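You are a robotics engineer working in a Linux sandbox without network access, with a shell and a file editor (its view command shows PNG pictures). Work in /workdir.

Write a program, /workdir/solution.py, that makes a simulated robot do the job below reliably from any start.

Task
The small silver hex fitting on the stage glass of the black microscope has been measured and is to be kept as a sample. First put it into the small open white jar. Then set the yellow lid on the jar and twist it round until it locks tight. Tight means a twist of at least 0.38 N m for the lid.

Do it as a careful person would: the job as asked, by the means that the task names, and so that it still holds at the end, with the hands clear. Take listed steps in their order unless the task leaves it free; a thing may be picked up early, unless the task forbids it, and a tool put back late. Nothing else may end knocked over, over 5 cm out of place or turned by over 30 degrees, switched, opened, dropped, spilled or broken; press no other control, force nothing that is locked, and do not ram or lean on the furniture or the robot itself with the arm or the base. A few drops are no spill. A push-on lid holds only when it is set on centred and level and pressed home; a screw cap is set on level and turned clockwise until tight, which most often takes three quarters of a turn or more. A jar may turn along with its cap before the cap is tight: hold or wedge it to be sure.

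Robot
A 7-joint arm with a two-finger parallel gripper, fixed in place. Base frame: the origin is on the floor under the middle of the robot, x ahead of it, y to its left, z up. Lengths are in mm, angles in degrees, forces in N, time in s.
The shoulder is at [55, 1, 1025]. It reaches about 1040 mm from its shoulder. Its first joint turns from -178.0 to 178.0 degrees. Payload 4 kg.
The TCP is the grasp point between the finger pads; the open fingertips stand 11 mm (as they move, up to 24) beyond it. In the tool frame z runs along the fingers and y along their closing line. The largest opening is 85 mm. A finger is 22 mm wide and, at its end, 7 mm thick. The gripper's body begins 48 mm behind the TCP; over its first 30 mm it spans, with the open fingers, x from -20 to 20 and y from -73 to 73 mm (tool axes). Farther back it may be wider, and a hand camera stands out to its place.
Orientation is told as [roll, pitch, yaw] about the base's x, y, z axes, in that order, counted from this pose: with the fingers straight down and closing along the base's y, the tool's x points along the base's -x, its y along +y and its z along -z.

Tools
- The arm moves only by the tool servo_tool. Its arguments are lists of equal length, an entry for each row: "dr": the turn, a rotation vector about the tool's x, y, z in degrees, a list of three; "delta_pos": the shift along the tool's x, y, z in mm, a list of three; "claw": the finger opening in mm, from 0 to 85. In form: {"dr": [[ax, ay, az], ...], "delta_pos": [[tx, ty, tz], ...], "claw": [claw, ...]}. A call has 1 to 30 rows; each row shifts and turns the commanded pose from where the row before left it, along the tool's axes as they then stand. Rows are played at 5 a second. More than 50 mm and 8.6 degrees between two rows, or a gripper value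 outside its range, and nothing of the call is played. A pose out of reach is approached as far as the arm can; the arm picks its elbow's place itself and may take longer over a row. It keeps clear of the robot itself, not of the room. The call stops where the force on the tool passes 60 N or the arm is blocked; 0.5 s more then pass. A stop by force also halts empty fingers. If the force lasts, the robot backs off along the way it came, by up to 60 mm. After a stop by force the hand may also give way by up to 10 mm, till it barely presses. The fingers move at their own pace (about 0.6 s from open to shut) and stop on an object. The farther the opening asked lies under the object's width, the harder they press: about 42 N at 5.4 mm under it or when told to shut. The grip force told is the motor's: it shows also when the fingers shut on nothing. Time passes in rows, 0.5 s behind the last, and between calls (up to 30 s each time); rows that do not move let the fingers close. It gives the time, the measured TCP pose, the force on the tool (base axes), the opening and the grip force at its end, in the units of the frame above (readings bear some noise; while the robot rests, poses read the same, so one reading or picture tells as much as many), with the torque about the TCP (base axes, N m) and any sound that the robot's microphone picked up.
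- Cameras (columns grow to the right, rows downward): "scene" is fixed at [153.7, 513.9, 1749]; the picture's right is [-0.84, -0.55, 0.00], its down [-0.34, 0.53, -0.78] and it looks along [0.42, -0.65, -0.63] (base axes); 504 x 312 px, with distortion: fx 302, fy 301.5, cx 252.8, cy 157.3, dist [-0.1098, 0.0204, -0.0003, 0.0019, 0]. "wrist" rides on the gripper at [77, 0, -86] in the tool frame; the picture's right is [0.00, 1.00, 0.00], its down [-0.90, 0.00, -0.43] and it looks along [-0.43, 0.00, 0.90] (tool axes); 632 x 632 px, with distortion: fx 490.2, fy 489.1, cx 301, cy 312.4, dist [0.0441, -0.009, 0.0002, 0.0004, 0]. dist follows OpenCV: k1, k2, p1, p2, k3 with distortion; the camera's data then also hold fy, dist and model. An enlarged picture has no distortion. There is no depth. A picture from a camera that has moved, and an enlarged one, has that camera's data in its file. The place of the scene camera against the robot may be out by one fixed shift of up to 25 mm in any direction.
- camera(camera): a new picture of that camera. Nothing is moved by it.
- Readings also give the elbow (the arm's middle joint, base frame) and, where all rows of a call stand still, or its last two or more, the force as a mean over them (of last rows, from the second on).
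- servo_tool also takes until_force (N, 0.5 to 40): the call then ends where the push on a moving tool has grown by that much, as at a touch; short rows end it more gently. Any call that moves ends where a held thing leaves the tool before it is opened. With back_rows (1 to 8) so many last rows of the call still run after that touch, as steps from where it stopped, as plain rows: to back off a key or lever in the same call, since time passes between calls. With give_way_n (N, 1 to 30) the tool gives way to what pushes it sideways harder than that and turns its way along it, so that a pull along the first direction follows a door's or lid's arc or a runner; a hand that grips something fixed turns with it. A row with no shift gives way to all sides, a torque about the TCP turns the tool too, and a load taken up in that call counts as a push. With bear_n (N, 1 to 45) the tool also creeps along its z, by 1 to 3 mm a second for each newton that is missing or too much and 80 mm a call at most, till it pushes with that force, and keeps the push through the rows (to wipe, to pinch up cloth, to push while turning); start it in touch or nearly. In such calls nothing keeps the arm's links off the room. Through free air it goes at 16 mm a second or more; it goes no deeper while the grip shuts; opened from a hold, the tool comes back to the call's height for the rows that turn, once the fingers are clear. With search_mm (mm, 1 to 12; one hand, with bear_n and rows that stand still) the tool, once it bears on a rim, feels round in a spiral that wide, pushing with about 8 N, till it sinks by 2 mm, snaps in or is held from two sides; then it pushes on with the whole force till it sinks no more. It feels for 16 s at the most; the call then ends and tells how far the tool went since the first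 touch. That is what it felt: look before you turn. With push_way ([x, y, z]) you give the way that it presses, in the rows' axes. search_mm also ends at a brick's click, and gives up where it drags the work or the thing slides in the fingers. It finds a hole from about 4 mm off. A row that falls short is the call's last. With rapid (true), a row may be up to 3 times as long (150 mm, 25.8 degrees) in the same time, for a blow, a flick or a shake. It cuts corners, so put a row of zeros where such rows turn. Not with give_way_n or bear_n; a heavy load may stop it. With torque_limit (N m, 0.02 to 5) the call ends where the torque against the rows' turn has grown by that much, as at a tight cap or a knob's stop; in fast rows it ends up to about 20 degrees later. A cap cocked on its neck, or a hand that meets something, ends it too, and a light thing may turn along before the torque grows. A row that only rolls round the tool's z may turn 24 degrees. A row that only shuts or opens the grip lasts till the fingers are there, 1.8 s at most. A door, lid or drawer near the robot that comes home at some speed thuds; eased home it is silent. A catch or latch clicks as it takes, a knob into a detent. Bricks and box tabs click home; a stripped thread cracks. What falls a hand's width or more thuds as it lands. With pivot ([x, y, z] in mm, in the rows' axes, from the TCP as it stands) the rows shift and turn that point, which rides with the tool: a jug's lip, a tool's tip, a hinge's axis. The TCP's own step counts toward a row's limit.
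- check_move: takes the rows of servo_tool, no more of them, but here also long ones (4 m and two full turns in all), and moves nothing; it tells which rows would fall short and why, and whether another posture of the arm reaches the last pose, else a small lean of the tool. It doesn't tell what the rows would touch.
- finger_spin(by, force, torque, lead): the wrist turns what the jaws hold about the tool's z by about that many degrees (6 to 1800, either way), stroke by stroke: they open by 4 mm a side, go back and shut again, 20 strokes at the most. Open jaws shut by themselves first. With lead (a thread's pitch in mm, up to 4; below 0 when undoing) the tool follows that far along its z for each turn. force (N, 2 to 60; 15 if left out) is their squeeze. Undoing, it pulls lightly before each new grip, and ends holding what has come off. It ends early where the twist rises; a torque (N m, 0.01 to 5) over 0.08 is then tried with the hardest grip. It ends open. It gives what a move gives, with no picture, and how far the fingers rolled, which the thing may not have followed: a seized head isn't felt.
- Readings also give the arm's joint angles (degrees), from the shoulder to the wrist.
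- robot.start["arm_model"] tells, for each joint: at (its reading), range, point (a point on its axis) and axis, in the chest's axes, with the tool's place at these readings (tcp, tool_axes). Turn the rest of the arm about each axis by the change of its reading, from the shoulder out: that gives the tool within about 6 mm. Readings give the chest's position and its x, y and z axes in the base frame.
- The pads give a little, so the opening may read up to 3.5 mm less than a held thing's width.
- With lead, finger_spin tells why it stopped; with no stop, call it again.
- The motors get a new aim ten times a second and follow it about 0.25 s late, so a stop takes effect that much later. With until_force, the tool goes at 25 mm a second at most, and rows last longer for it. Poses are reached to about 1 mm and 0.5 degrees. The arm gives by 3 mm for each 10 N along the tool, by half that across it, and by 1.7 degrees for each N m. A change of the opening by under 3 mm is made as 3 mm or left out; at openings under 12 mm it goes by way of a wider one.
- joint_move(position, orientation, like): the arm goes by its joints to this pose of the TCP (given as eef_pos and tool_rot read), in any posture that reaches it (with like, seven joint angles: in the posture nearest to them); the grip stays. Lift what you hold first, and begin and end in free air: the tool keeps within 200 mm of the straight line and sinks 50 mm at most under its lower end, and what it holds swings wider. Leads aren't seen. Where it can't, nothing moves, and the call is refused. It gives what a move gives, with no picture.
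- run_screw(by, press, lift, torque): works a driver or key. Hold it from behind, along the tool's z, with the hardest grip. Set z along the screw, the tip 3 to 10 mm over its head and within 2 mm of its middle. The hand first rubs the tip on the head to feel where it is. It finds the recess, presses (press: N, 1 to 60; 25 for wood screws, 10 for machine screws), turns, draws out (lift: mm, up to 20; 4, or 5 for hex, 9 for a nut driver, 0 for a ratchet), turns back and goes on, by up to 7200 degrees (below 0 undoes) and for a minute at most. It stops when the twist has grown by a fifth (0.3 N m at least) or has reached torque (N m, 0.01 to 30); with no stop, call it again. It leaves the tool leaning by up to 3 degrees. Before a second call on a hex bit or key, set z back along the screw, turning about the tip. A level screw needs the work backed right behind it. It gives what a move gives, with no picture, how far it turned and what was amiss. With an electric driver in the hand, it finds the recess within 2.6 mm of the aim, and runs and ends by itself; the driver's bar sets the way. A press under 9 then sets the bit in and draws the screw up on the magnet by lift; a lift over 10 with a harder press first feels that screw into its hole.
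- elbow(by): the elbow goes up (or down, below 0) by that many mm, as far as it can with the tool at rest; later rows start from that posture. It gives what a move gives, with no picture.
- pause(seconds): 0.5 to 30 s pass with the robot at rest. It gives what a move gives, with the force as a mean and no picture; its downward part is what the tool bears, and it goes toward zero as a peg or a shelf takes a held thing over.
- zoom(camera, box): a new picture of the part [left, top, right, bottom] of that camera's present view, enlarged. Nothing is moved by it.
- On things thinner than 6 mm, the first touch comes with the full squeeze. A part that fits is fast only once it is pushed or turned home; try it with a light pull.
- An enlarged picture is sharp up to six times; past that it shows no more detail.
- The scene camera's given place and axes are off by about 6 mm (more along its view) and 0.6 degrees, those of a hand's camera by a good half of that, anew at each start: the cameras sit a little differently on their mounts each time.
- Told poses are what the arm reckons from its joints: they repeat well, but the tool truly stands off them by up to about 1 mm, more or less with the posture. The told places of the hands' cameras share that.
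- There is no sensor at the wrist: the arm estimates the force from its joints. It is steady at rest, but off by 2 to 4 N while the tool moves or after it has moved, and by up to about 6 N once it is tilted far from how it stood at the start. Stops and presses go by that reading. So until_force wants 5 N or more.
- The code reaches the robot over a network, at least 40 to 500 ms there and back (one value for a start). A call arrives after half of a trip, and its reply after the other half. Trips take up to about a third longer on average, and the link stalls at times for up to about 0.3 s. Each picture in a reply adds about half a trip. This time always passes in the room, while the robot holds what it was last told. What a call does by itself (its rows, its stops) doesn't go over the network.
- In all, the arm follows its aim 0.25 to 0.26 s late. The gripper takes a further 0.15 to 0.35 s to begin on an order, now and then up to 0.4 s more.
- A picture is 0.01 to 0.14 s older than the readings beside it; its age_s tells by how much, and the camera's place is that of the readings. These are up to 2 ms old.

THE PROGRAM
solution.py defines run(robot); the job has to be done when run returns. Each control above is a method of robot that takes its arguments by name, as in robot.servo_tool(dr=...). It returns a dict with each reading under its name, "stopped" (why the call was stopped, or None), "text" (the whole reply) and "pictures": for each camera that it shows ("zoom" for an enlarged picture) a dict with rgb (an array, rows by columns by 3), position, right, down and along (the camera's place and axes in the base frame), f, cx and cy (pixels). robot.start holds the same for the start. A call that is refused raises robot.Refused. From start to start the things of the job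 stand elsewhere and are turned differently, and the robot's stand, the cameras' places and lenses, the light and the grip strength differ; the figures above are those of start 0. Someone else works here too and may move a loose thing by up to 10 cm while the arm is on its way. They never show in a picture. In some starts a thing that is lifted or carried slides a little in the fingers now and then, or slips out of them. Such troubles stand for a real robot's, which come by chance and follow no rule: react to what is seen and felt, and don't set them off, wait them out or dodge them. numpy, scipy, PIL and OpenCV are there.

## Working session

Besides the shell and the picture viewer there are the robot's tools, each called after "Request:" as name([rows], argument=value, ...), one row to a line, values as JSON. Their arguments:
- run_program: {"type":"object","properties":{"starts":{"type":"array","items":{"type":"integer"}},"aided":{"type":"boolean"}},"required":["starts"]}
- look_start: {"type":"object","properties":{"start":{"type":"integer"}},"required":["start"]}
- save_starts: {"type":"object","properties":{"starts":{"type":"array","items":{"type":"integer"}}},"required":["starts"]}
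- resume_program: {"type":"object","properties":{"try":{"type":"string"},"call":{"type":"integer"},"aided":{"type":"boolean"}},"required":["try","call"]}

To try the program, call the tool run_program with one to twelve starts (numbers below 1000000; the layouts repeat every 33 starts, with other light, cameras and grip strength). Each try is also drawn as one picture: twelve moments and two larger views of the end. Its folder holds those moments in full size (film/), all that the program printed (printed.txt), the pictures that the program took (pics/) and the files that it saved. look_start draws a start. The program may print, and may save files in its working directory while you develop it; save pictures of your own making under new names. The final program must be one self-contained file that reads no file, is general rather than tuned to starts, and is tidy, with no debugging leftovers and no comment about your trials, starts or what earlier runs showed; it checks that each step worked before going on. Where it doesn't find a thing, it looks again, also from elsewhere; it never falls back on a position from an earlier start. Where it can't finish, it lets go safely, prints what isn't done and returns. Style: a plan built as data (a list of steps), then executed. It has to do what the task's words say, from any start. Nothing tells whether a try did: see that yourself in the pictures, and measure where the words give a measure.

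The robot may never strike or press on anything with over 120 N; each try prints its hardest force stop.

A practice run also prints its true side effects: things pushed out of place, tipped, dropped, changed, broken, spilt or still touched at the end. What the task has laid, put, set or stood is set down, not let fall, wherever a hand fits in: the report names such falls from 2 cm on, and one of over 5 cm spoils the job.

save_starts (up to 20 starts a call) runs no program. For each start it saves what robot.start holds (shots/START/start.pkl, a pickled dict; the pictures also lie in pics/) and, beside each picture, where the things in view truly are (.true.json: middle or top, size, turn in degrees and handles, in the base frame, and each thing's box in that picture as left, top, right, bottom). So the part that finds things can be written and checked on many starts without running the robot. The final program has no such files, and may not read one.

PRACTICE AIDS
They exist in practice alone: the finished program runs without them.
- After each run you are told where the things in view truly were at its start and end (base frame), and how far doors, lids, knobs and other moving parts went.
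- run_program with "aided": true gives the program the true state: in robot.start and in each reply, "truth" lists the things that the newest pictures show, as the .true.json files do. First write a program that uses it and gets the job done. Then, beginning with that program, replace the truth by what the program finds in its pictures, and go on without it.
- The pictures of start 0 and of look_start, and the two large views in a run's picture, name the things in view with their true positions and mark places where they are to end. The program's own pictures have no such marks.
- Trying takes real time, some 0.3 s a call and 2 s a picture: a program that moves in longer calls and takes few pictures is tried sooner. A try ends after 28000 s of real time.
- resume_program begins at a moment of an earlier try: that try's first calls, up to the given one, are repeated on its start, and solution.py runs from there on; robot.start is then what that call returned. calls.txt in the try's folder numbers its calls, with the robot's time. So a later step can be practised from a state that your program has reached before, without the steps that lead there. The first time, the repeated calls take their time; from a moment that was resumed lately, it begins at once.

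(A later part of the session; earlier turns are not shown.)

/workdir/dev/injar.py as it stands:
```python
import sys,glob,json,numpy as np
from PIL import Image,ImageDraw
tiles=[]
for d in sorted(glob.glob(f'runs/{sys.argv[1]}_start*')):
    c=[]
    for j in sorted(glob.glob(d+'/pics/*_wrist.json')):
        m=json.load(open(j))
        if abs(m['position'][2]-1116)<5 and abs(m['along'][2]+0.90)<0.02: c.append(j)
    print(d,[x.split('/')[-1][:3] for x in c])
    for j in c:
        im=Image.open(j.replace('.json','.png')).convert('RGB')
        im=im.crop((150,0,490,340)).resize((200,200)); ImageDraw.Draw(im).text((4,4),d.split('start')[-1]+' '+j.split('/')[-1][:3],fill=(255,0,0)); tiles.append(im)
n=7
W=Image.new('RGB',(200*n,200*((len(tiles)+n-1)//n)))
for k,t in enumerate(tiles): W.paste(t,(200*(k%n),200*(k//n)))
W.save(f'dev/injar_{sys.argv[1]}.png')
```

View /workdir/dev/injar_105.png

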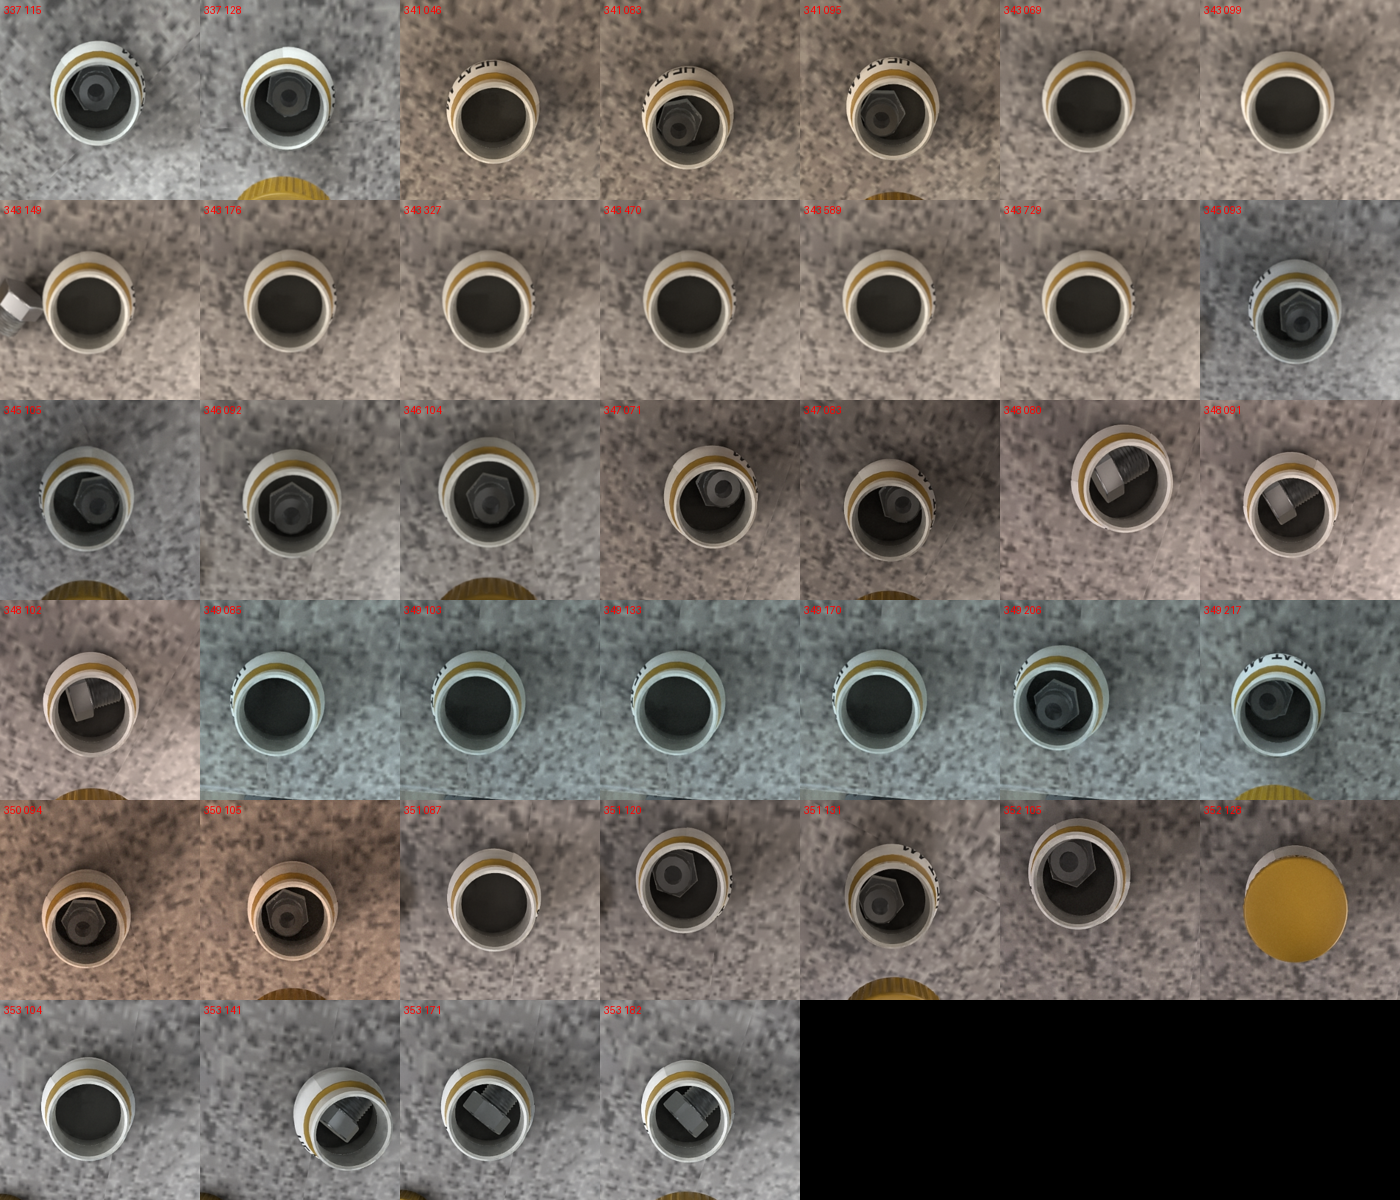

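View /workdir/dev/s343.png

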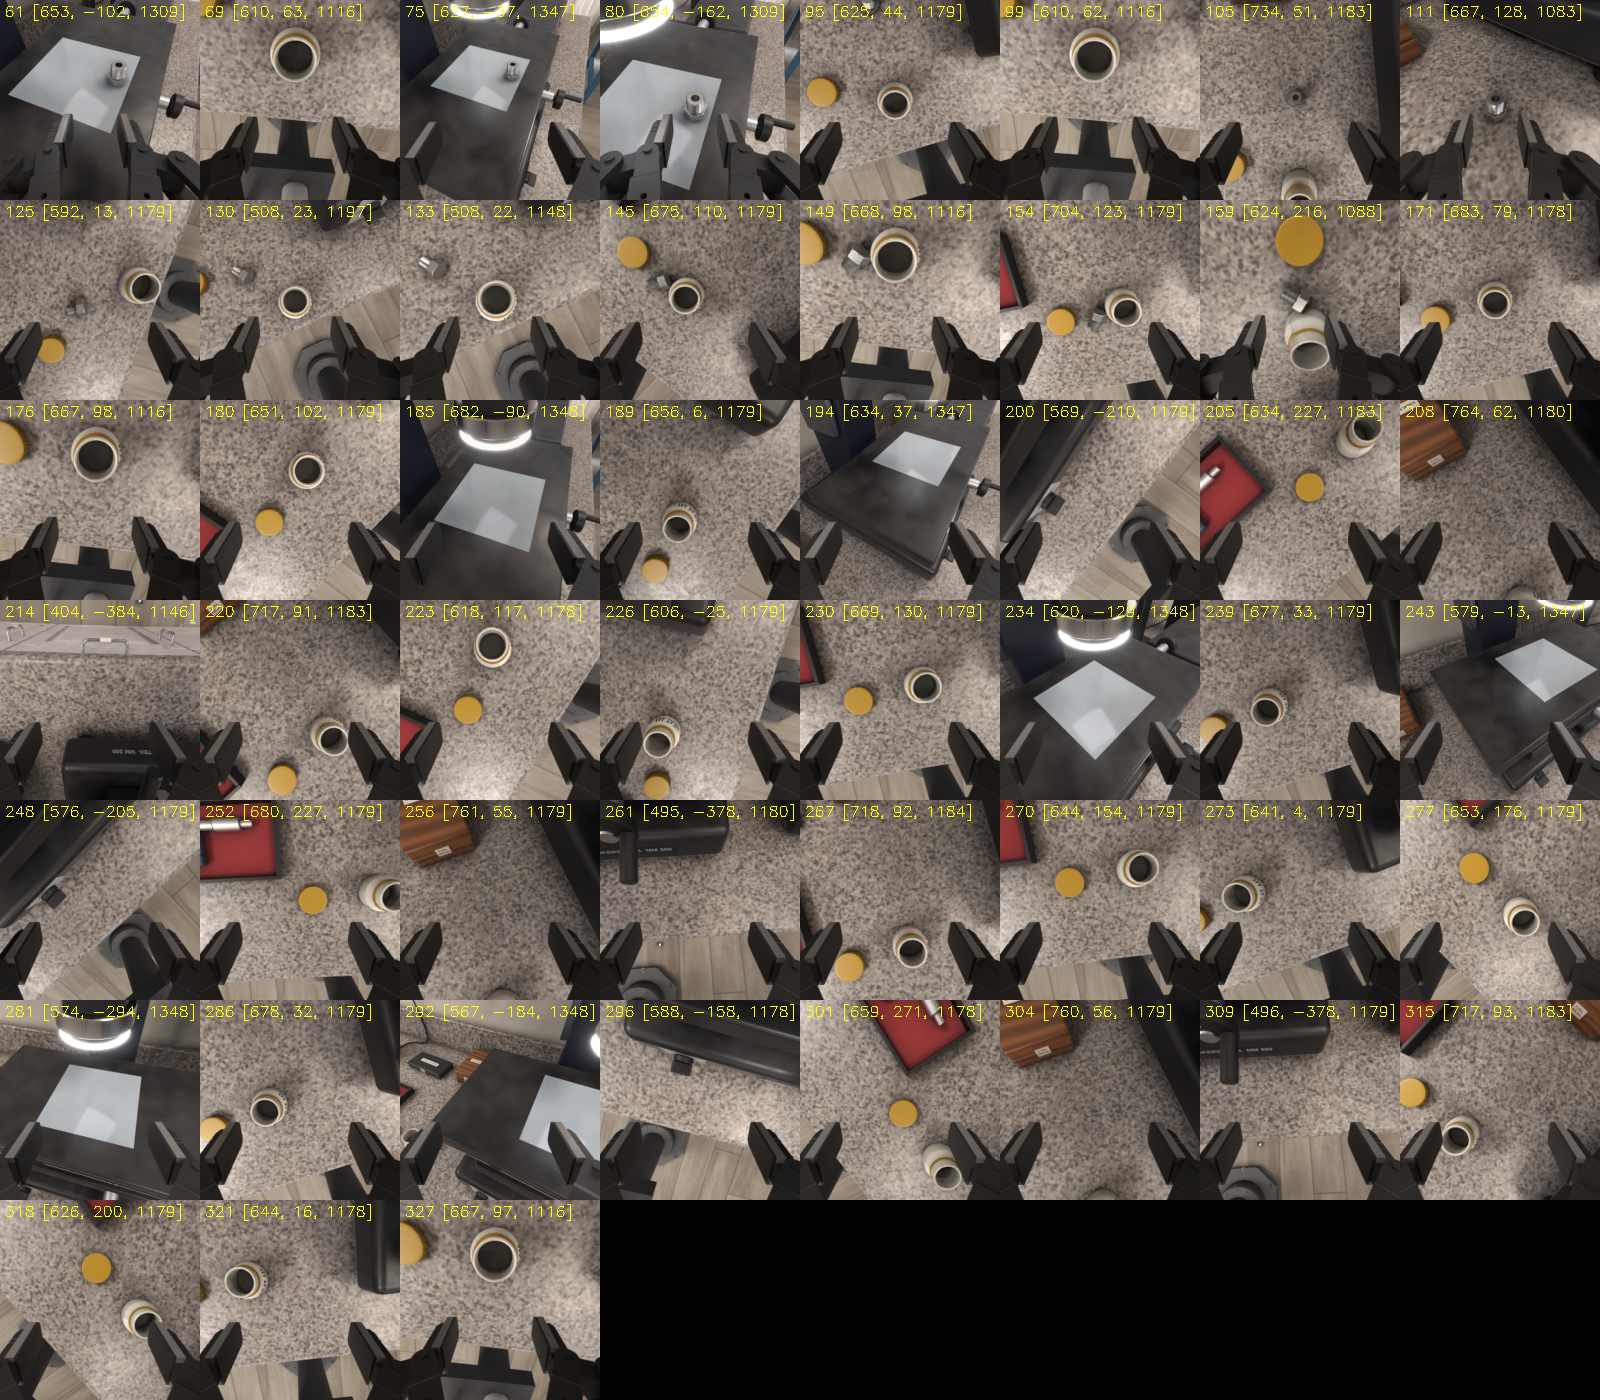

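Request:
run_program(starts=[354,355,356,357,358,359,360,361,362], aided=false)

```text
start 354: the program ran to its end; ended at 360 s after 172 calls; force stops 0; side effects: none; picture: runs/106_start354/film.png
truly, at the start (base frame, mm): hex fitting middle [676.0, -247.0, 1155.0], turned 23.0 degrees; yellow-lidded specimen jar middle [528.0, 19.0, 943.0], turned 165.0 degrees; measuring microscope lamp dial middle [491.0, -190.0, 978.0], turned to 180.0 degrees (shut 0.0, open 180.0); lid middle [502.0, 120.0, 921.0], turned -90.0 degrees; measuring microscope front feed screw middle [474.0, -363.0, 1062.0], turned to 0.0 degrees (shut -3600.0, open 3600.0); measuring microscope stage middle [640.0, -301.0, 1114.0], slid to 0.0 (shut -20.0, open 20.0); measuring microscope cross slide middle [639.0, -300.0, 1062.0], slid to 0.0 (shut -20.0, open 20.0); third counter unit shallow drawer middle [580.0, 55.0, 766.0], slid to 0.0 (shut 0.0, open 394.0)
truly, at the end (base frame, mm): yellow-lidded specimen jar middle [529.0, 19.0, 943.0], turned -42.0 degrees; lid middle [529.0, 19.0, 968.0], turned 168.0 degrees; measuring microscope cross slide middle [639.0, -300.0, 1062.0], slid to 0.0 (shut -20.0, open 20.0); measuring microscope stage middle [640.0, -301.0, 1114.0], slid to 0.0 (shut -20.0, open 20.0); measuring microscope front feed screw middle [474.0, -363.0, 1062.0], turned to 0.0 degrees (shut -3600.0, open 3600.0); micrometer case middle [602.0, 320.0, 926.0], turned -90.0 degrees; instrument case middle [852.0, 40.0, 944.0], turned -90.0 degrees; instrument case middle [802.0, 240.0, 927.0], turned -93.0 degrees
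truly, parts that move: measuring microscope lamp dial turns from 0 (shut) to 180 (open) degrees: 180 at the start, 180 to 180 on the way, 180 at the end; measuring microscope front feed screw turns from -3600 (shut) to 3600 (open) degrees: 0 at the start, 0 to 0 on the way, 0 at the end; measuring microscope stage slides from -20 (shut) to 20 (open) mm: 0 at the start, 0 to 0 on the way, 0 at the end; measuring microscope cross slide slides from -20 (shut) to 20 (open) mm: 0 at the start, 0 to 0 on the way, 0 at the end; third counter unit shallow drawer slides from 0 (shut) to 394 (open) mm: 0 at the start, 0 to 0 on the way, 0 at the end; measuring microscope head slides from 0 (shut) to 40 (open) mm: 10 at the start, 10 to 10 on the way, 10 at the end; measuring microscope side feed screw turns from -3600 (shut) to 3600 (open) degrees: 0 at the start, 0 to 0 on the way, 0 at the end; fourth counter unit shallow drawer slides from 0 (shut) to 394 (open) mm: 0 at the start, 0 to 0 on the way, 0 at the end
The lid bore a twist of 0.49 N m.
The lid bore a twist of 0.49 N m.
The lid bore a twist of 0.51 N m.
The fitting is in the jar and the lid is tight.

start 355: the program ran to its end; ended at 537 s after 310 calls; force stops 0; side effects: specimen jar yellow tipped; specimen jar yellow was pushed out of place; picture: runs/106_start355/film.png
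truly, at the start (base frame, mm): hex fitting middle [342.0, -761.0, 1155.0], turned -101.0 degrees; yellow-lidded specimen jar middle [389.0, -481.0, 943.0], turned 94.0 degrees; lid middle [496.0, -282.0, 921.0], turned -135.0 degrees
truly, at the end (base frame, mm): hex fitting middle [342.0, -761.0, 1155.0], turned -101.0 degrees; yellow-lidded specimen jar middle [436.0, -569.0, 940.0], turned 25.0 degrees; instrument case middle [687.0, -586.0, 944.0], turned -135.0 degrees; measuring microscope cross slide middle [310.0, -735.0, 1062.0], slid to 0.0 (shut -20.0, open 20.0); lid middle [496.0, -282.0, 921.0], turned -135.0 degrees; measuring microscope stage middle [311.0, -736.0, 1114.0], slid to 0.0 (shut -20.0, open 20.0); third counter unit shallow drawer middle [520.0, -442.0, 766.0], slid to 0.0 (shut 0.0, open 394.0); measuring microscope front feed screw middle [149.0, -662.0, 1062.0], turned to 0.0 degrees (shut -3600.0, open 3600.0); instrument case middle [793.0, -409.0, 927.0], turned -138.0 degrees; micrometer case middle [708.0, -211.0, 926.0], turned -135.0 degrees; outside micrometer middle [704.0, -215.0, 935.0], turned -135.0 degrees
truly, parts that move: measuring microscope front feed screw turns from -3600 (shut) to 3600 (open) degrees: 0 at the start, 0 to 0 on the way, 0 at the end; measuring microscope lamp dial turns from 0 (shut) to 180 (open) degrees: 180 at the start, 180 to 180 on the way, 180 at the end; third counter unit shallow drawer slides from 0 (shut) to 394 (open) mm: 0 at the start, 0 to 0 on the way, 0 at the end; digital indicator data button slides from 0 (shut) to 3 (open) mm: -0 at the start, -0 to -0 on the way, -0 at the end; measuring microscope cross slide slides from -20 (shut) to 20 (open) mm: 0 at the start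, 0 to 0 on the way, 0 at the end; measuring microscope stage slides from -20 (shut) to 20 (open) mm: 0 at the start, 0 to 0 on the way, 0 at the end; fourth counter unit shallow drawer slides from 0 (shut) to 394 (open) mm: 0 at the start, 0 to 0 on the way, 0 at the end; measuring microscope head slides from 0 (shut) to 40 (open) mm: 10 at the start, 10 to 10 on the way, 10 at the end
make room round the jar: the arm did not get there (stopped in row 6: the held thing left the tool; the commanded pose is now the measured one)
stand the jar up: there is no room for the hand
stand the jar up: the arm did not get there (stopped in row 6: the held thing left the tool; the commanded pose is now the measured one)
stand the jar up: the arm did not get there (stopped in row 5: the held thing left the tool; the commanded pose is now the measured one)
stand the jar up: the arm did not get there (stopped in row 8: the held thing left the tool; the commanded pose is now the measured one)
find the jar: the jar is not to be seen
stand the jar up: there is no room for the hand
stand the jar up: the jar does not lie where it seemed to
stand the jar up: there is no room for the hand
stand the jar up: the jar does not lie where it seemed to
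stand the jar up: the jar does not lie where it seemed to
stand the jar up: there is no room for the hand
stand the jar up: the jar does not lie where it seemed to
Not done: find the jar; find the lid; stand the jar up; make room round the jar; find the fitting; shift the fitting to where it can be taken; take the fitting; put the fitting into the jar; take the lid; set the lid on the jar; run the lid down its thread; wedge the jar; twist the lid tight; put the jar back.

start 356: the program ran to its end; ended at 413 s after 196 calls; force stops 0; side effects: none; picture: runs/106_start356/film.png
truly, at the start (base frame, mm): hex fitting middle [724.0, -268.0, 1155.0], turned 177.0 degrees; yellow-lidded specimen jar middle [506.0, -100.0, 943.0], turned -66.0 degrees; measuring microscope lamp dial middle [541.0, -190.0, 978.0], turned to 180.0 degrees (shut 0.0, open 180.0); lid middle [471.0, 120.0, 921.0], turned -90.0 degrees; measuring microscope front feed screw middle [524.0, -363.0, 1062.0], turned to 0.0 degrees (shut -3600.0, open 3600.0); measuring microscope stage middle [690.0, -301.0, 1114.0], slid to 0.0 (shut -20.0, open 20.0); measuring microscope cross slide middle [689.0, -300.0, 1062.0], slid to 0.0 (shut -20.0, open 20.0); instrument case middle [821.0, 40.0, 944.0], turned -90.0 degrees; third counter unit shallow drawer middle [630.0, 55.0, 766.0], slid to 0.0 (shut 0.0, open 394.0); measuring microscope head middle [735.0, -300.0, 1423.0], slid to 10.0 (shut 0.0, open 40.0)
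truly, at the end (base frame, mm): yellow-lidded specimen jar middle [508.0, -79.0, 943.0], turned 97.0 degrees; lid middle [508.0, -79.0, 968.0], turned 175.0 degrees; measuring microscope lamp dial middle [541.0, -190.0, 978.0], turned to 180.0 degrees (shut 0.0, open 180.0); measuring microscope front feed screw middle [524.0, -363.0, 1062.0], turned to 0.0 degrees (shut -3600.0, open 3600.0); measuring microscope cross slide middle [689.0, -300.0, 1062.0], slid to 0.0 (shut -20.0, open 20.0); measuring microscope stage middle [690.0, -301.0, 1114.0], slid to 0.0 (shut -20.0, open 20.0); third counter unit shallow drawer middle [630.0, 55.0, 766.0], slid to 0.0 (shut 0.0, open 394.0); instrument case middle [821.0, 40.0, 944.0], turned -90.0 degrees
truly, parts that move: measuring microscope lamp dial turns from 0 (shut) to 180 (open) degrees: 180 at the start, 180 to 180 on the way, 180 at the end; measuring microscope front feed screw turns from -3600 (shut) to 3600 (open) degrees: 0 at the start, 0 to 0 on the way, 0 at the end; measuring microscope stage slides from -20 (shut) to 20 (open) mm: 0 at the start, 0 to 0 on the way, 0 at the end; measuring microscope cross slide slides from -20 (shut) to 20 (open) mm: 0 at the start, 0 to 0 on the way, 0 at the end; third counter unit shallow drawer slides from 0 (shut) to 394 (open) mm: 0 at the start, 0 to 0 on the way, 0 at the end; measuring microscope head slides from 0 (shut) to 40 (open) mm: 10 at the start, 10 to 10 on the way, 10 at the end; fourth counter unit shallow drawer slides from 0 (shut) to 394 (open) mm: 0 at the start, 0 to 0 on the way, 0 at the end; measuring microscope side feed screw turns from -3600 (shut) to 3600 (open) degrees: 0 at the start, 0 to 0 on the way, 0 at the end
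The lid bore a twist of 0.43 N m.
The lid bore a twist of 0.59 N m.
The lid bore a twist of 0.53 N m.
The fitting is in the jar and the lid is tight.

start 357: the program ran to its end; ended at 392 s after 191 calls; force stops 0; side effects: none; picture: runs/106_start357/film.png
truly, at the start (base frame, mm): hex fitting middle [664.0, -303.0, 1155.0], turned 135.0 degrees; yellow-lidded specimen jar middle [618.0, 129.0, 943.0], turned -143.0 degrees; measuring microscope lamp dial middle [541.0, -140.0, 978.0], turned to 180.0 degrees (shut 0.0, open 180.0); lid middle [542.0, 170.0, 921.0], turned -90.0 degrees; measuring microscope front feed screw middle [524.0, -313.0, 1062.0], turned to 0.0 degrees (shut -3600.0, open 3600.0); measuring microscope stage middle [690.0, -251.0, 1114.0], slid to 0.0 (shut -20.0, open 20.0); measuring microscope cross slide middle [689.0, -250.0, 1062.0], slid to 0.0 (shut -20.0, open 20.0)
truly, at the end (base frame, mm): yellow-lidded specimen jar middle [616.0, 130.0, 943.0], turned 23.0 degrees; lid middle [616.0, 130.0, 968.0], turned 171.0 degrees; micrometer case middle [642.0, 370.0, 926.0], turned -90.0 degrees; outside micrometer middle [642.0, 365.0, 935.0], turned -90.0 degrees; instrument case middle [892.0, 90.0, 944.0], turned -90.0 degrees; instrument case middle [842.0, 290.0, 927.0], turned -93.0 degrees; measuring microscope cross slide middle [689.0, -250.0, 1062.0], slid to 0.0 (shut -20.0, open 20.0); measuring microscope stage middle [690.0, -251.0, 1114.0], slid to 0.0 (shut -20.0, open 20.0); measuring microscope front feed screw middle [524.0, -313.0, 1062.0], turned to 0.0 degrees (shut -3600.0, open 3600.0)
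truly, parts that move: measuring microscope lamp dial turns from 0 (shut) to 180 (open) degrees: 180 at the start, 180 to 180 on the way, 180 at the end; measuring microscope front feed screw turns from -3600 (shut) to 3600 (open) degrees: 0 at the start, 0 to 0 on the way, 0 at the end; measuring microscope stage slides from -20 (shut) to 20 (open) mm: 0 at the start, 0 to 0 on the way, 0 at the end; measuring microscope cross slide slides from -20 (shut) to 20 (open) mm: 0 at the start, 0 to 0 on the way, 0 at the end; measuring microscope head slides from 0 (shut) to 40 (open) mm: 10 at the start, 10 to 10 on the way, 10 at the end; third counter unit shallow drawer slides from 0 (shut) to 394 (open) mm: 0 at the start, 0 to 0 on the way, 0 at the end; measuring microscope side feed screw turns from -3600 (shut) to 3600 (open) degrees: 0 at the start, 0 to 0 on the way, 0 at the end; fourth counter unit shallow drawer slides from 0 (shut) to 394 (open) mm: 0 at the start, 0 to 0 on the way, 0 at the end
put the fitting into the jar: the jar is not where it was
The lid bore a twist of 0.48 N m.
The lid bore a twist of 0.52 N m.
The lid bore a twist of 0.53 N m.
The fitting is in the jar and the lid is tight.

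start 358: the program ran to its end; ended at 328 s after 183 calls; force stops 0; side effects: none; picture: runs/106_start358/film.png
truly, at the start (base frame, mm): hex fitting middle [703.0, -147.0, 1155.0], turned -53.0 degrees; yellow-lidded specimen jar middle [631.0, 134.0, 943.0], turned 81.0 degrees; measuring microscope lamp dial middle [591.0, -90.0, 978.0], turned to 180.0 degrees (shut 0.0, open 180.0); lid middle [573.0, 220.0, 921.0], turned -90.0 degrees; measuring microscope front feed screw middle [574.0, -263.0, 1062.0], turned to 0.0 degrees (shut -3600.0, open 3600.0); measuring microscope stage middle [740.0, -201.0, 1114.0], slid to 0.0 (shut -20.0, open 20.0); measuring microscope cross slide middle [739.0, -200.0, 1062.0], slid to 0.0 (shut -20.0, open 20.0)
truly, at the end (base frame, mm): yellow-lidded specimen jar middle [631.0, 135.0, 943.0], turned -130.0 degrees; lid middle [631.0, 135.0, 968.0], turned 149.0 degrees; measuring microscope lamp dial middle [591.0, -90.0, 978.0], turned to 180.0 degrees (shut 0.0, open 180.0); third counter unit shallow drawer middle [680.0, 155.0, 766.0], slid to 0.0 (shut 0.0, open 394.0); measuring microscope cross slide middle [739.0, -200.0, 1062.0], slid to 0.0 (shut -20.0, open 20.0); measuring microscope stage middle [740.0, -201.0, 1114.0], slid to 0.0 (shut -20.0, open 20.0); instrument case middle [923.0, 140.0, 944.0], turned -90.0 degrees; micrometer case middle [673.0, 420.0, 926.0], turned -90.0 degrees; outside micrometer middle [673.0, 415.0, 935.0], turned -90.0 degrees; measuring microscope front feed screw middle [574.0, -263.0, 1062.0], turned to 0.0 degrees (shut -3600.0, open 3600.0); instrument case middle [873.0, 340.0, 927.0], turned -93.0 degrees
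truly, parts that move: measuring microscope lamp dial turns from 0 (shut) to 180 (open) degrees: 180 at the start, 180 to 180 on the way, 180 at the end; measuring microscope front feed screw turns from -3600 (shut) to 3600 (open) degrees: 0 at the start, 0 to 0 on the way, 0 at the end; measuring microscope stage slides from -20 (shut) to 20 (open) mm: 0 at the start, 0 to 0 on the way, 0 at the end; measuring microscope cross slide slides from -20 (shut) to 20 (open) mm: 0 at the start, 0 to 0 on the way, 0 at the end; measuring microscope head slides from 0 (shut) to 40 (open) mm: 10 at the start, 10 to 10 on the way, 10 at the end; third counter unit shallow drawer slides from 0 (shut) to 394 (open) mm: 0 at the start, 0 to 0 on the way, 0 at the end; measuring microscope side feed screw turns from -3600 (shut) to 3600 (open) degrees: 0 at the start, 0 to 0 on the way, 0 at the end; fourth counter unit shallow drawer slides from 0 (shut) to 394 (open) mm: 0 at the start, 0 to 0 on the way, 0 at the end
The lid bore a twist of 0.55 N m.
The lid bore a twist of 0.54 N m.
The lid bore a twist of 0.56 N m.
The fitting is in the jar and the lid is tight.

start 359: the program ran to its end; ended at 474 s after 278 calls; force stops 2, the hardest at 60 N; side effects: none; picture: runs/106_start359/film.png
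truly, at the start (base frame, mm): hex fitting middle [768.0, 40.0, 1155.0], turned 116.0 degrees; yellow-lidded specimen jar middle [578.0, 225.0, 943.0], turned 66.0 degrees; measuring microscope lamp dial middle [552.0, 0.0, 978.0], turned to 180.0 degrees (shut 0.0, open 180.0); measuring microscope front feed screw middle [662.0, -134.0, 1062.0], turned to 0.0 degrees (shut -3600.0, open 3600.0); measuring microscope stage middle [736.0, 28.0, 1114.0], slid to 0.0 (shut -20.0, open 20.0); measuring microscope cross slide middle [735.0, 27.0, 1062.0], slid to 0.0 (shut -20.0, open 20.0); lid middle [332.0, 163.0, 921.0], turned -45.0 degrees; measuring microscope head middle [767.0, 60.0, 1423.0], slid to 10.0 (shut 0.0, open 40.0)
truly, at the end (base frame, mm): yellow-lidded specimen jar middle [580.0, 226.0, 943.0], turned 157.0 degrees; lid middle [580.0, 226.0, 968.0], turned 156.0 degrees; instrument case middle [636.0, 353.0, 944.0], turned -45.0 degrees; measuring microscope lamp dial middle [552.0, 0.0, 978.0], turned to 180.0 degrees (shut 0.0, open 180.0); measuring microscope cross slide middle [735.0, 27.0, 1062.0], slid to 0.0 (shut -20.0, open 20.0); measuring microscope stage middle [736.0, 28.0, 1114.0], slid to 0.0 (shut -20.0, open 20.0); instrument case middle [460.0, 460.0, 927.0], turned -48.0 degrees; micrometer case middle [262.0, 375.0, 926.0], turned -45.0 degrees; outside micrometer middle [265.0, 371.0, 935.0], turned -45.0 degrees; measuring microscope front feed screw middle [662.0, -134.0, 1062.0], turned to 0.0 degrees (shut -3600.0, open 3600.0); measuring microscope head middle [767.0, 60.0, 1423.0], slid to 10.0 (shut 0.0, open 40.0)
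truly, parts that move: measuring microscope lamp dial turns from 0 (shut) to 180 (open) degrees: 180 at the start, 180 to 180 on the way, 180 at the end; measuring microscope front feed screw turns from -3600 (shut) to 3600 (open) degrees: 0 at the start, 0 to 0 on the way, 0 at the end; measuring microscope stage slides from -20 (shut) to 20 (open) mm: 0 at the start, 0 to 0 on the way, 0 at the end; measuring microscope cross slide slides from -20 (shut) to 20 (open) mm: 0 at the start, 0 to 0 on the way, 0 at the end; measuring microscope head slides from 0 (shut) to 40 (open) mm: 10 at the start, 10 to 10 on the way, 10 at the end; digital indicator data button slides from 0 (shut) to 3 (open) mm: -0 at the start, -0 to -0 on the way, -0 at the end; digital indicator power button slides from 0 (shut) to 3 (open) mm: -0 at the start, -0 to -0 on the way, -0 at the end; digital indicator head slides from 0 (shut) to 60 (open) mm: 60 at the start, 60 to 60 on the way, 60 at the end
put the fitting into the jar: the jar is not where it was
The lid bore a twist of 0.47 N m.
twist the lid tight: the push on the lid's edge grew too hard
The lid bore a twist of 0.48 N m.
twist the lid tight: the push on the lid's edge grew too hard
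The lid bore a twist of 0.52 N m.
The fitting is in the jar and the lid is tight.

start 360: the program ran to its end; ended at 435 s after 232 calls; force stops 1, the hardest at 60 N; side effects: none; picture: runs/106_start360/film.png
truly, at the start (base frame, mm): hex fitting middle [704.0, -258.0, 1155.0], turned 63.0 degrees; yellow-lidded specimen jar middle [536.0, -32.0, 943.0], turned 72.0 degrees; measuring microscope lamp dial middle [541.0, -140.0, 978.0], turned to 180.0 degrees (shut 0.0, open 180.0); measuring microscope front feed screw middle [524.0, -313.0, 1062.0], turned to 0.0 degrees (shut -3600.0, open 3600.0); lid middle [560.0, 170.0, 921.0], turned -90.0 degrees; measuring microscope stage middle [690.0, -251.0, 1114.0], slid to 0.0 (shut -20.0, open 20.0); measuring microscope cross slide middle [689.0, -250.0, 1062.0], slid to 0.0 (shut -20.0, open 20.0)
truly, at the end (base frame, mm): yellow-lidded specimen jar middle [536.0, -29.0, 943.0], turned 85.0 degrees; lid middle [536.0, -29.0, 968.0], turned 10.0 degrees; measuring microscope lamp dial middle [541.0, -140.0, 978.0], turned to 180.0 degrees (shut 0.0, open 180.0); measuring microscope cross slide middle [689.0, -250.0, 1062.0], slid to 0.0 (shut -20.0, open 20.0); measuring microscope stage middle [690.0, -251.0, 1114.0], slid to 0.0 (shut -20.0, open 20.0); measuring microscope front feed screw middle [524.0, -313.0, 1062.0], turned to 0.0 degrees (shut -3600.0, open 3600.0); instrument case middle [910.0, 90.0, 944.0], turned -90.0 degrees; micrometer case middle [660.0, 370.0, 926.0], turned -90.0 degrees
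truly, parts that move: measuring microscope lamp dial turns from 0 (shut) to 180 (open) degrees: 180 at the start, 180 to 180 on the way, 180 at the end; measuring microscope front feed screw turns from -3600 (shut) to 3600 (open) degrees: 0 at the start, 0 to 0 on the way, 0 at the end; measuring microscope stage slides from -20 (shut) to 20 (open) mm: 0 at the start, 0 to 0 on the way, 0 at the end; measuring microscope cross slide slides from -20 (shut) to 20 (open) mm: 0 at the start, 0 to 0 on the way, 0 at the end; measuring microscope head slides from 0 (shut) to 40 (open) mm: 10 at the start, 10 to 10 on the way, 10 at the end; third counter unit shallow drawer slides from 0 (shut) to 394 (open) mm: 0 at the start, 0 to 0 on the way, 0 at the end; measuring microscope side feed screw turns from -3600 (shut) to 3600 (open) degrees: 0 at the start, 0 to 0 on the way, 0 at the end; fourth counter unit shallow drawer slides from 0 (shut) to 394 (open) mm: 0 at the start, 0 to 0 on the way, 0 at the end
The lid bore a twist of 0.46 N m.
The lid bore a twist of 0.53 N m.
twist the lid tight: the push on the lid's edge grew too hard
The lid bore a twist of 0.37 N m.
The lid bore a twist of 0.49 N m.
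The fitting is in the jar and the lid is tight.

start 361: the program ran to its end; ended at 440 s after 217 calls; force stops 0; side effects: none; picture: runs/106_start361/film.png
truly, at the start (base frame, mm): hex fitting middle [620.0, -166.0, 1155.0], turned -71.0 degrees; yellow-lidded specimen jar middle [469.0, 227.0, 943.0], turned 124.0 degrees; measuring microscope lamp dial middle [491.0, -90.0, 978.0], turned to 180.0 degrees (shut 0.0, open 180.0); measuring microscope stage middle [640.0, -201.0, 1114.0], slid to 0.0 (shut -20.0, open 20.0); measuring microscope front feed screw middle [474.0, -263.0, 1062.0], turned to 0.0 degrees (shut -3600.0, open 3600.0); measuring microscope cross slide middle [639.0, -200.0, 1062.0], slid to 0.0 (shut -20.0, open 20.0); measuring microscope head middle [685.0, -200.0, 1423.0], slid to 10.0 (shut 0.0, open 40.0); fourth counter unit shallow drawer middle [580.0, -310.0, 765.0], slid to 0.0 (shut 0.0, open 394.0); third counter unit shallow drawer middle [580.0, 155.0, 766.0], slid to 0.0 (shut 0.0, open 394.0)
truly, at the end (base frame, mm): yellow-lidded specimen jar middle [469.0, 226.0, 943.0], turned -108.0 degrees; lid middle [469.0, 226.0, 968.0], turned 142.0 degrees; third counter unit shallow drawer middle [580.0, 155.0, 766.0], slid to 0.0 (shut 0.0, open 394.0); micrometer case middle [550.0, 525.0, 926.0], turned -90.0 degrees; instrument case middle [800.0, 245.0, 944.0], turned -90.0 degrees; outside micrometer middle [550.0, 520.0, 935.0], turned -90.0 degrees; instrument case middle [749.0, 445.0, 927.0], turned -92.0 degrees; measuring microscope cross slide middle [639.0, -200.0, 1062.0], slid to 0.0 (shut -20.0, open 20.0); measuring microscope stage middle [640.0, -201.0, 1114.0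], slid to 0.0 (shut -20.0, open 20.0)
truly, parts that move: measuring microscope lamp dial turns from 0 (shut) to 180 (open) degrees: 180 at the start, 180 to 180 on the way, 180 at the end; measuring microscope stage slides from -20 (shut) to 20 (open) mm: 0 at the start, 0 to 0 on the way, 0 at the end; measuring microscope front feed screw turns from -3600 (shut) to 3600 (open) degrees: 0 at the start, 0 to 0 on the way, 0 at the end; measuring microscope cross slide slides from -20 (shut) to 20 (open) mm: 0 at the start, 0 to 0 on the way, 0 at the end; measuring microscope head slides from 0 (shut) to 40 (open) mm: 10 at the start, 10 to 10 on the way, 10 at the end; fourth counter unit shallow drawer slides from 0 (shut) to 394 (open) mm: 0 at the start, 0 to 0 on the way, 0 at the end; third counter unit shallow drawer slides from 0 (shut) to 394 (open) mm: 0 at the start, 0 to 0 on the way, 0 at the end; digital indicator data button slides from 0 (shut) to 3 (open) mm: -0 at the start, -0 to -0 on the way, -0 at the end
make room round the jar: the fingers did not shut on the jar
take the fitting: the arm did not get there (stopped in row 3: the held thing left the tool; the commanded pose is now the measured one)
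The lid bore a twist of 0.50 N m.
The lid bore a twist of 0.53 N m.
The lid bore a twist of 0.52 N m.
The fitting is in the jar and the lid is tight.

start 362: the program ran to its end; ended at 494 s after 219 calls; force stops 0; side effects: none; picture: runs/106_start362/film.png
truly, at the start (base frame, mm): hex fitting middle [642.0, -228.0, 1155.0], turned -146.0 degrees; yellow-lidded specimen jar middle [475.0, 354.0, 943.0], turned -39.0 degrees; measuring microscope lamp dial middle [541.0, -140.0, 978.0], turned to 180.0 degrees (shut 0.0, open 180.0); measuring microscope front feed screw middle [524.0, -313.0, 1062.0], turned to 0.0 degrees (shut -3600.0, open 3600.0); lid middle [500.0, 234.0, 921.0], turned -90.0 degrees; measuring microscope stage middle [690.0, -251.0, 1114.0], slid to 0.0 (shut -20.0, open 20.0); measuring microscope cross slide middle [689.0, -250.0, 1062.0], slid to 0.0 (shut -20.0, open 20.0)
truly, at the end (base frame, mm): yellow-lidded specimen jar middle [473.0, 353.0, 943.0], turned 128.0 degrees; lid middle [473.0, 353.0, 968.0], turned -107.0 degrees; outside micrometer middle [600.0, 429.0, 935.0], turned -90.0 degrees; micrometer case middle [600.0, 434.0, 926.0], turned -90.0 degrees; instrument case middle [800.0, 354.0, 927.0], turned -93.0 degrees
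truly, parts that move: measuring microscope lamp dial turns from 0 (shut) to 180 (open) degrees: 180 at the start, 180 to 180 on the way, 180 at the end; measuring microscope front feed screw turns from -3600 (shut) to 3600 (open) degrees: 0 at the start, 0 to 0 on the way, 0 at the end; measuring microscope stage slides from -20 (shut) to 20 (open) mm: 0 at the start, 0 to 0 on the way, 0 at the end; measuring microscope cross slide slides from -20 (shut) to 20 (open) mm: 0 at the start, 0 to 0 on the way, 0 at the end; measuring microscope head slides from 0 (shut) to 40 (open) mm: 10 at the start, 10 to 10 on the way, 10 at the end; third counter unit shallow drawer slides from 0 (shut) to 394 (open) mm: 0 at the start, 0 to 0 on the way, 0 at the end; measuring microscope side feed screw turns from -3600 (shut) to 3600 (open) degrees: 0 at the start, 0 to 0 on the way, 0 at the end; fourth counter unit shallow drawer slides from 0 (shut) to 394 (open) mm: 0 at the start, 0 to 0 on the way, 0 at the end
put the fitting into the jar: the jar is not where it was
take the lid: the lid is not where it was
The lid bore a twist of 0.46 N m.
The lid bore a twist of 0.56 N m.
The lid bore a twist of 0.56 N m.
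The fitting is in the jar and the lid is tight.
```

```bash
cd /workdir && python dev/injar.py 106 >/dev/null; cmp solution.py runs/106_start362/solution.py && cmp solution.py runs/104_start330/solution.py && echo same; grep -n "probe\|truth\|open(\|pickle\|TODO" solution.py; grep -l "grew too hard" runs/10[456]_*/printed.txt | wc -l; grep -l "held thing left\|slipped" runs/10[456]_*/printed.txt; grep -h "bore a twist" runs/10[456]_*/printed.txt | awk '{print $7}' | sort -n | tr '\n' ' '
```

```text
same
6
runs/104_start342/printed.txt
runs/104_start344/printed.txt
runs/105_start343/printed.txt
runs/105_start349/printed.txt
runs/105_start351/printed.txt
runs/106_start355/printed.txt
runs/106_start361/printed.txt
0.26 0.31 0.32 0.37 0.40 0.41 0.41 0.42 0.43 0.43 0.43 0.44 0.45 0.45 0.46 0.46 0.46 0.46 0.46 0.46 0.46 0.47 0.47 0.47 0.47 0.47 0.47 0.47 0.48 0.48 0.48 0.48 0.48 0.48 0.48 0.48 0.48 0.48 0.49 0.49 0.49 0.49 0.49 0.49 0.49 0.50 0.50 0.50 0.51 0.51 0.51 0.51 0.51 0.51 0.51 0.51 0.51 0.52 0.52 0.52 0.52 0.52 0.52 0.52 0.53 0.53 0.53 0.53 0.53 0.53 0.53 0.53 0.53 0.54 0.54 0.54 0.54 0.55 0.55 0.55 0.55 0.55 0.55 0.56 0.56 0.56 0.56 0.56 0.57 0.58 0.58 0.58 0.59 0.59 0.61 0.62 0.62 
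```

View /workdir/dev/injar_106.png

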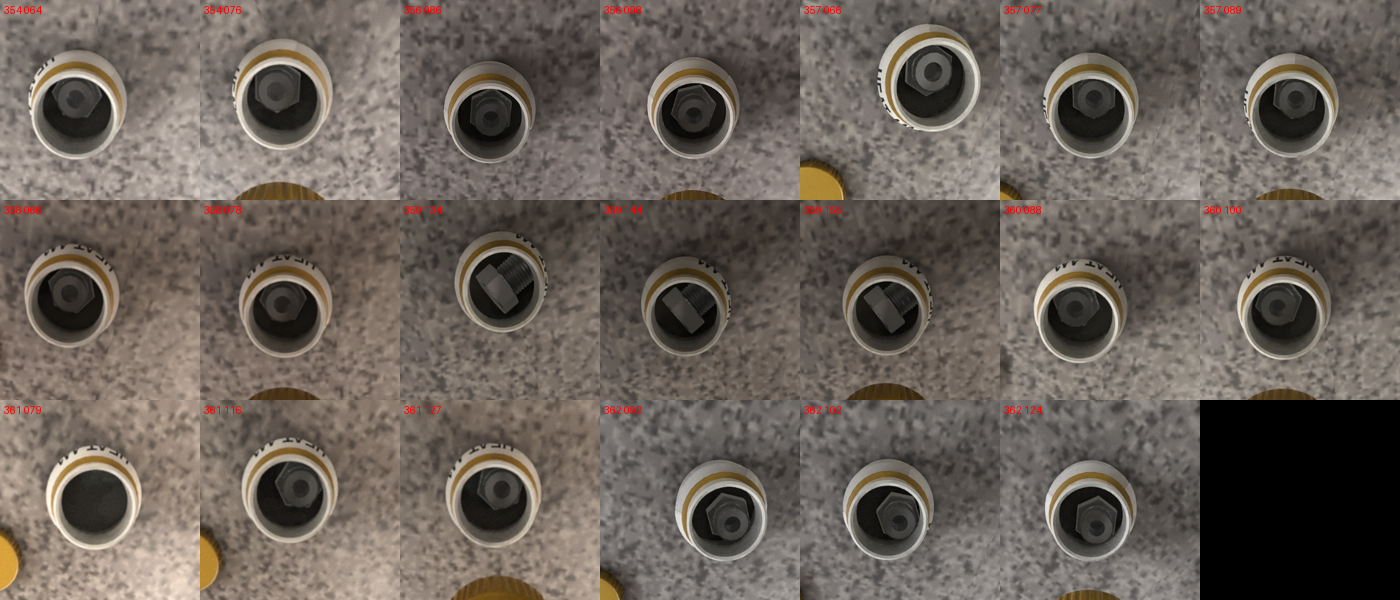

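View /workdir/runs/106_start355/film.png

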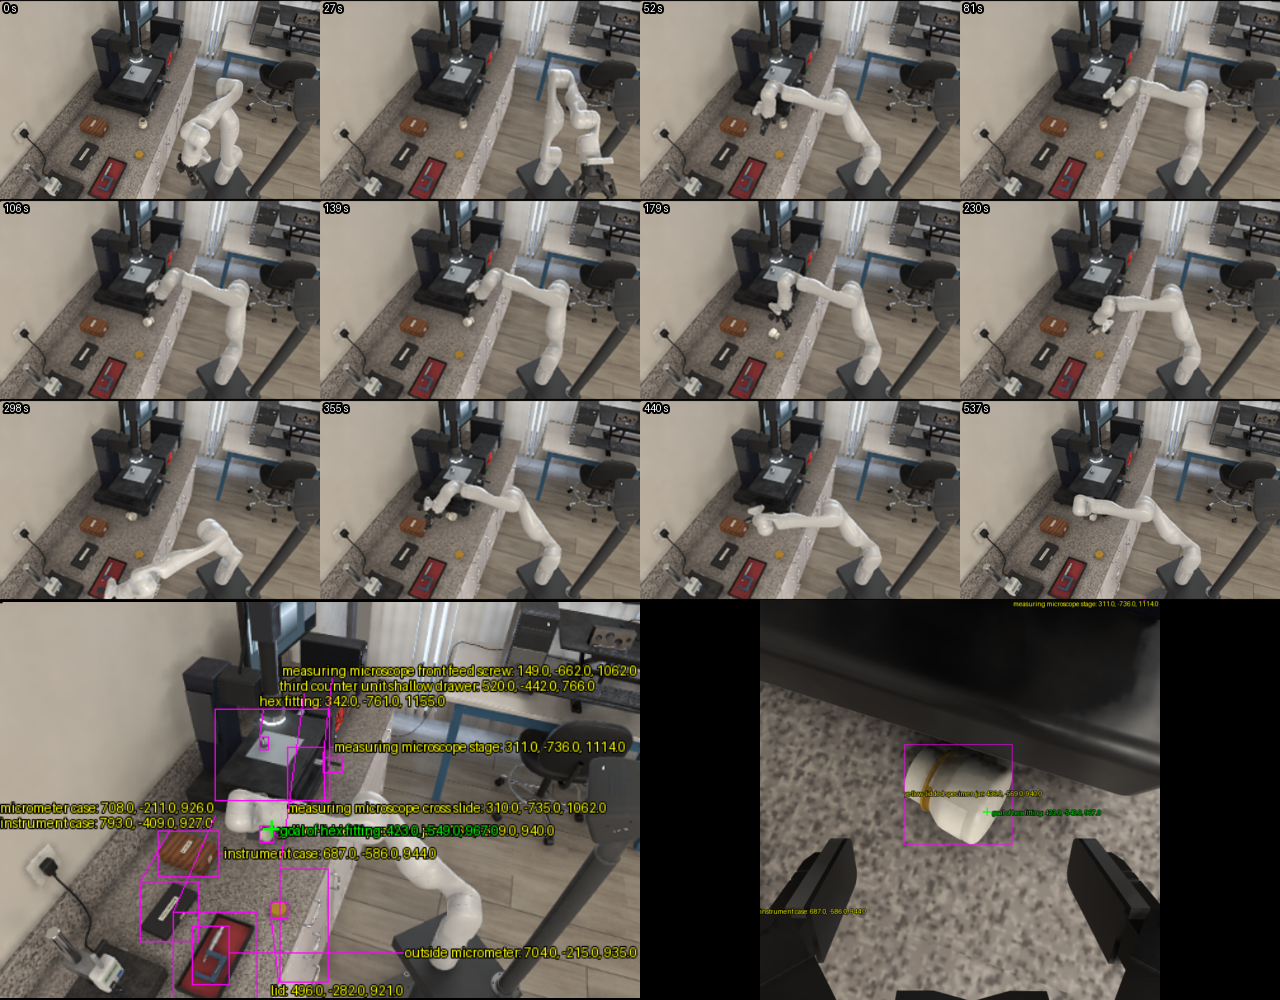

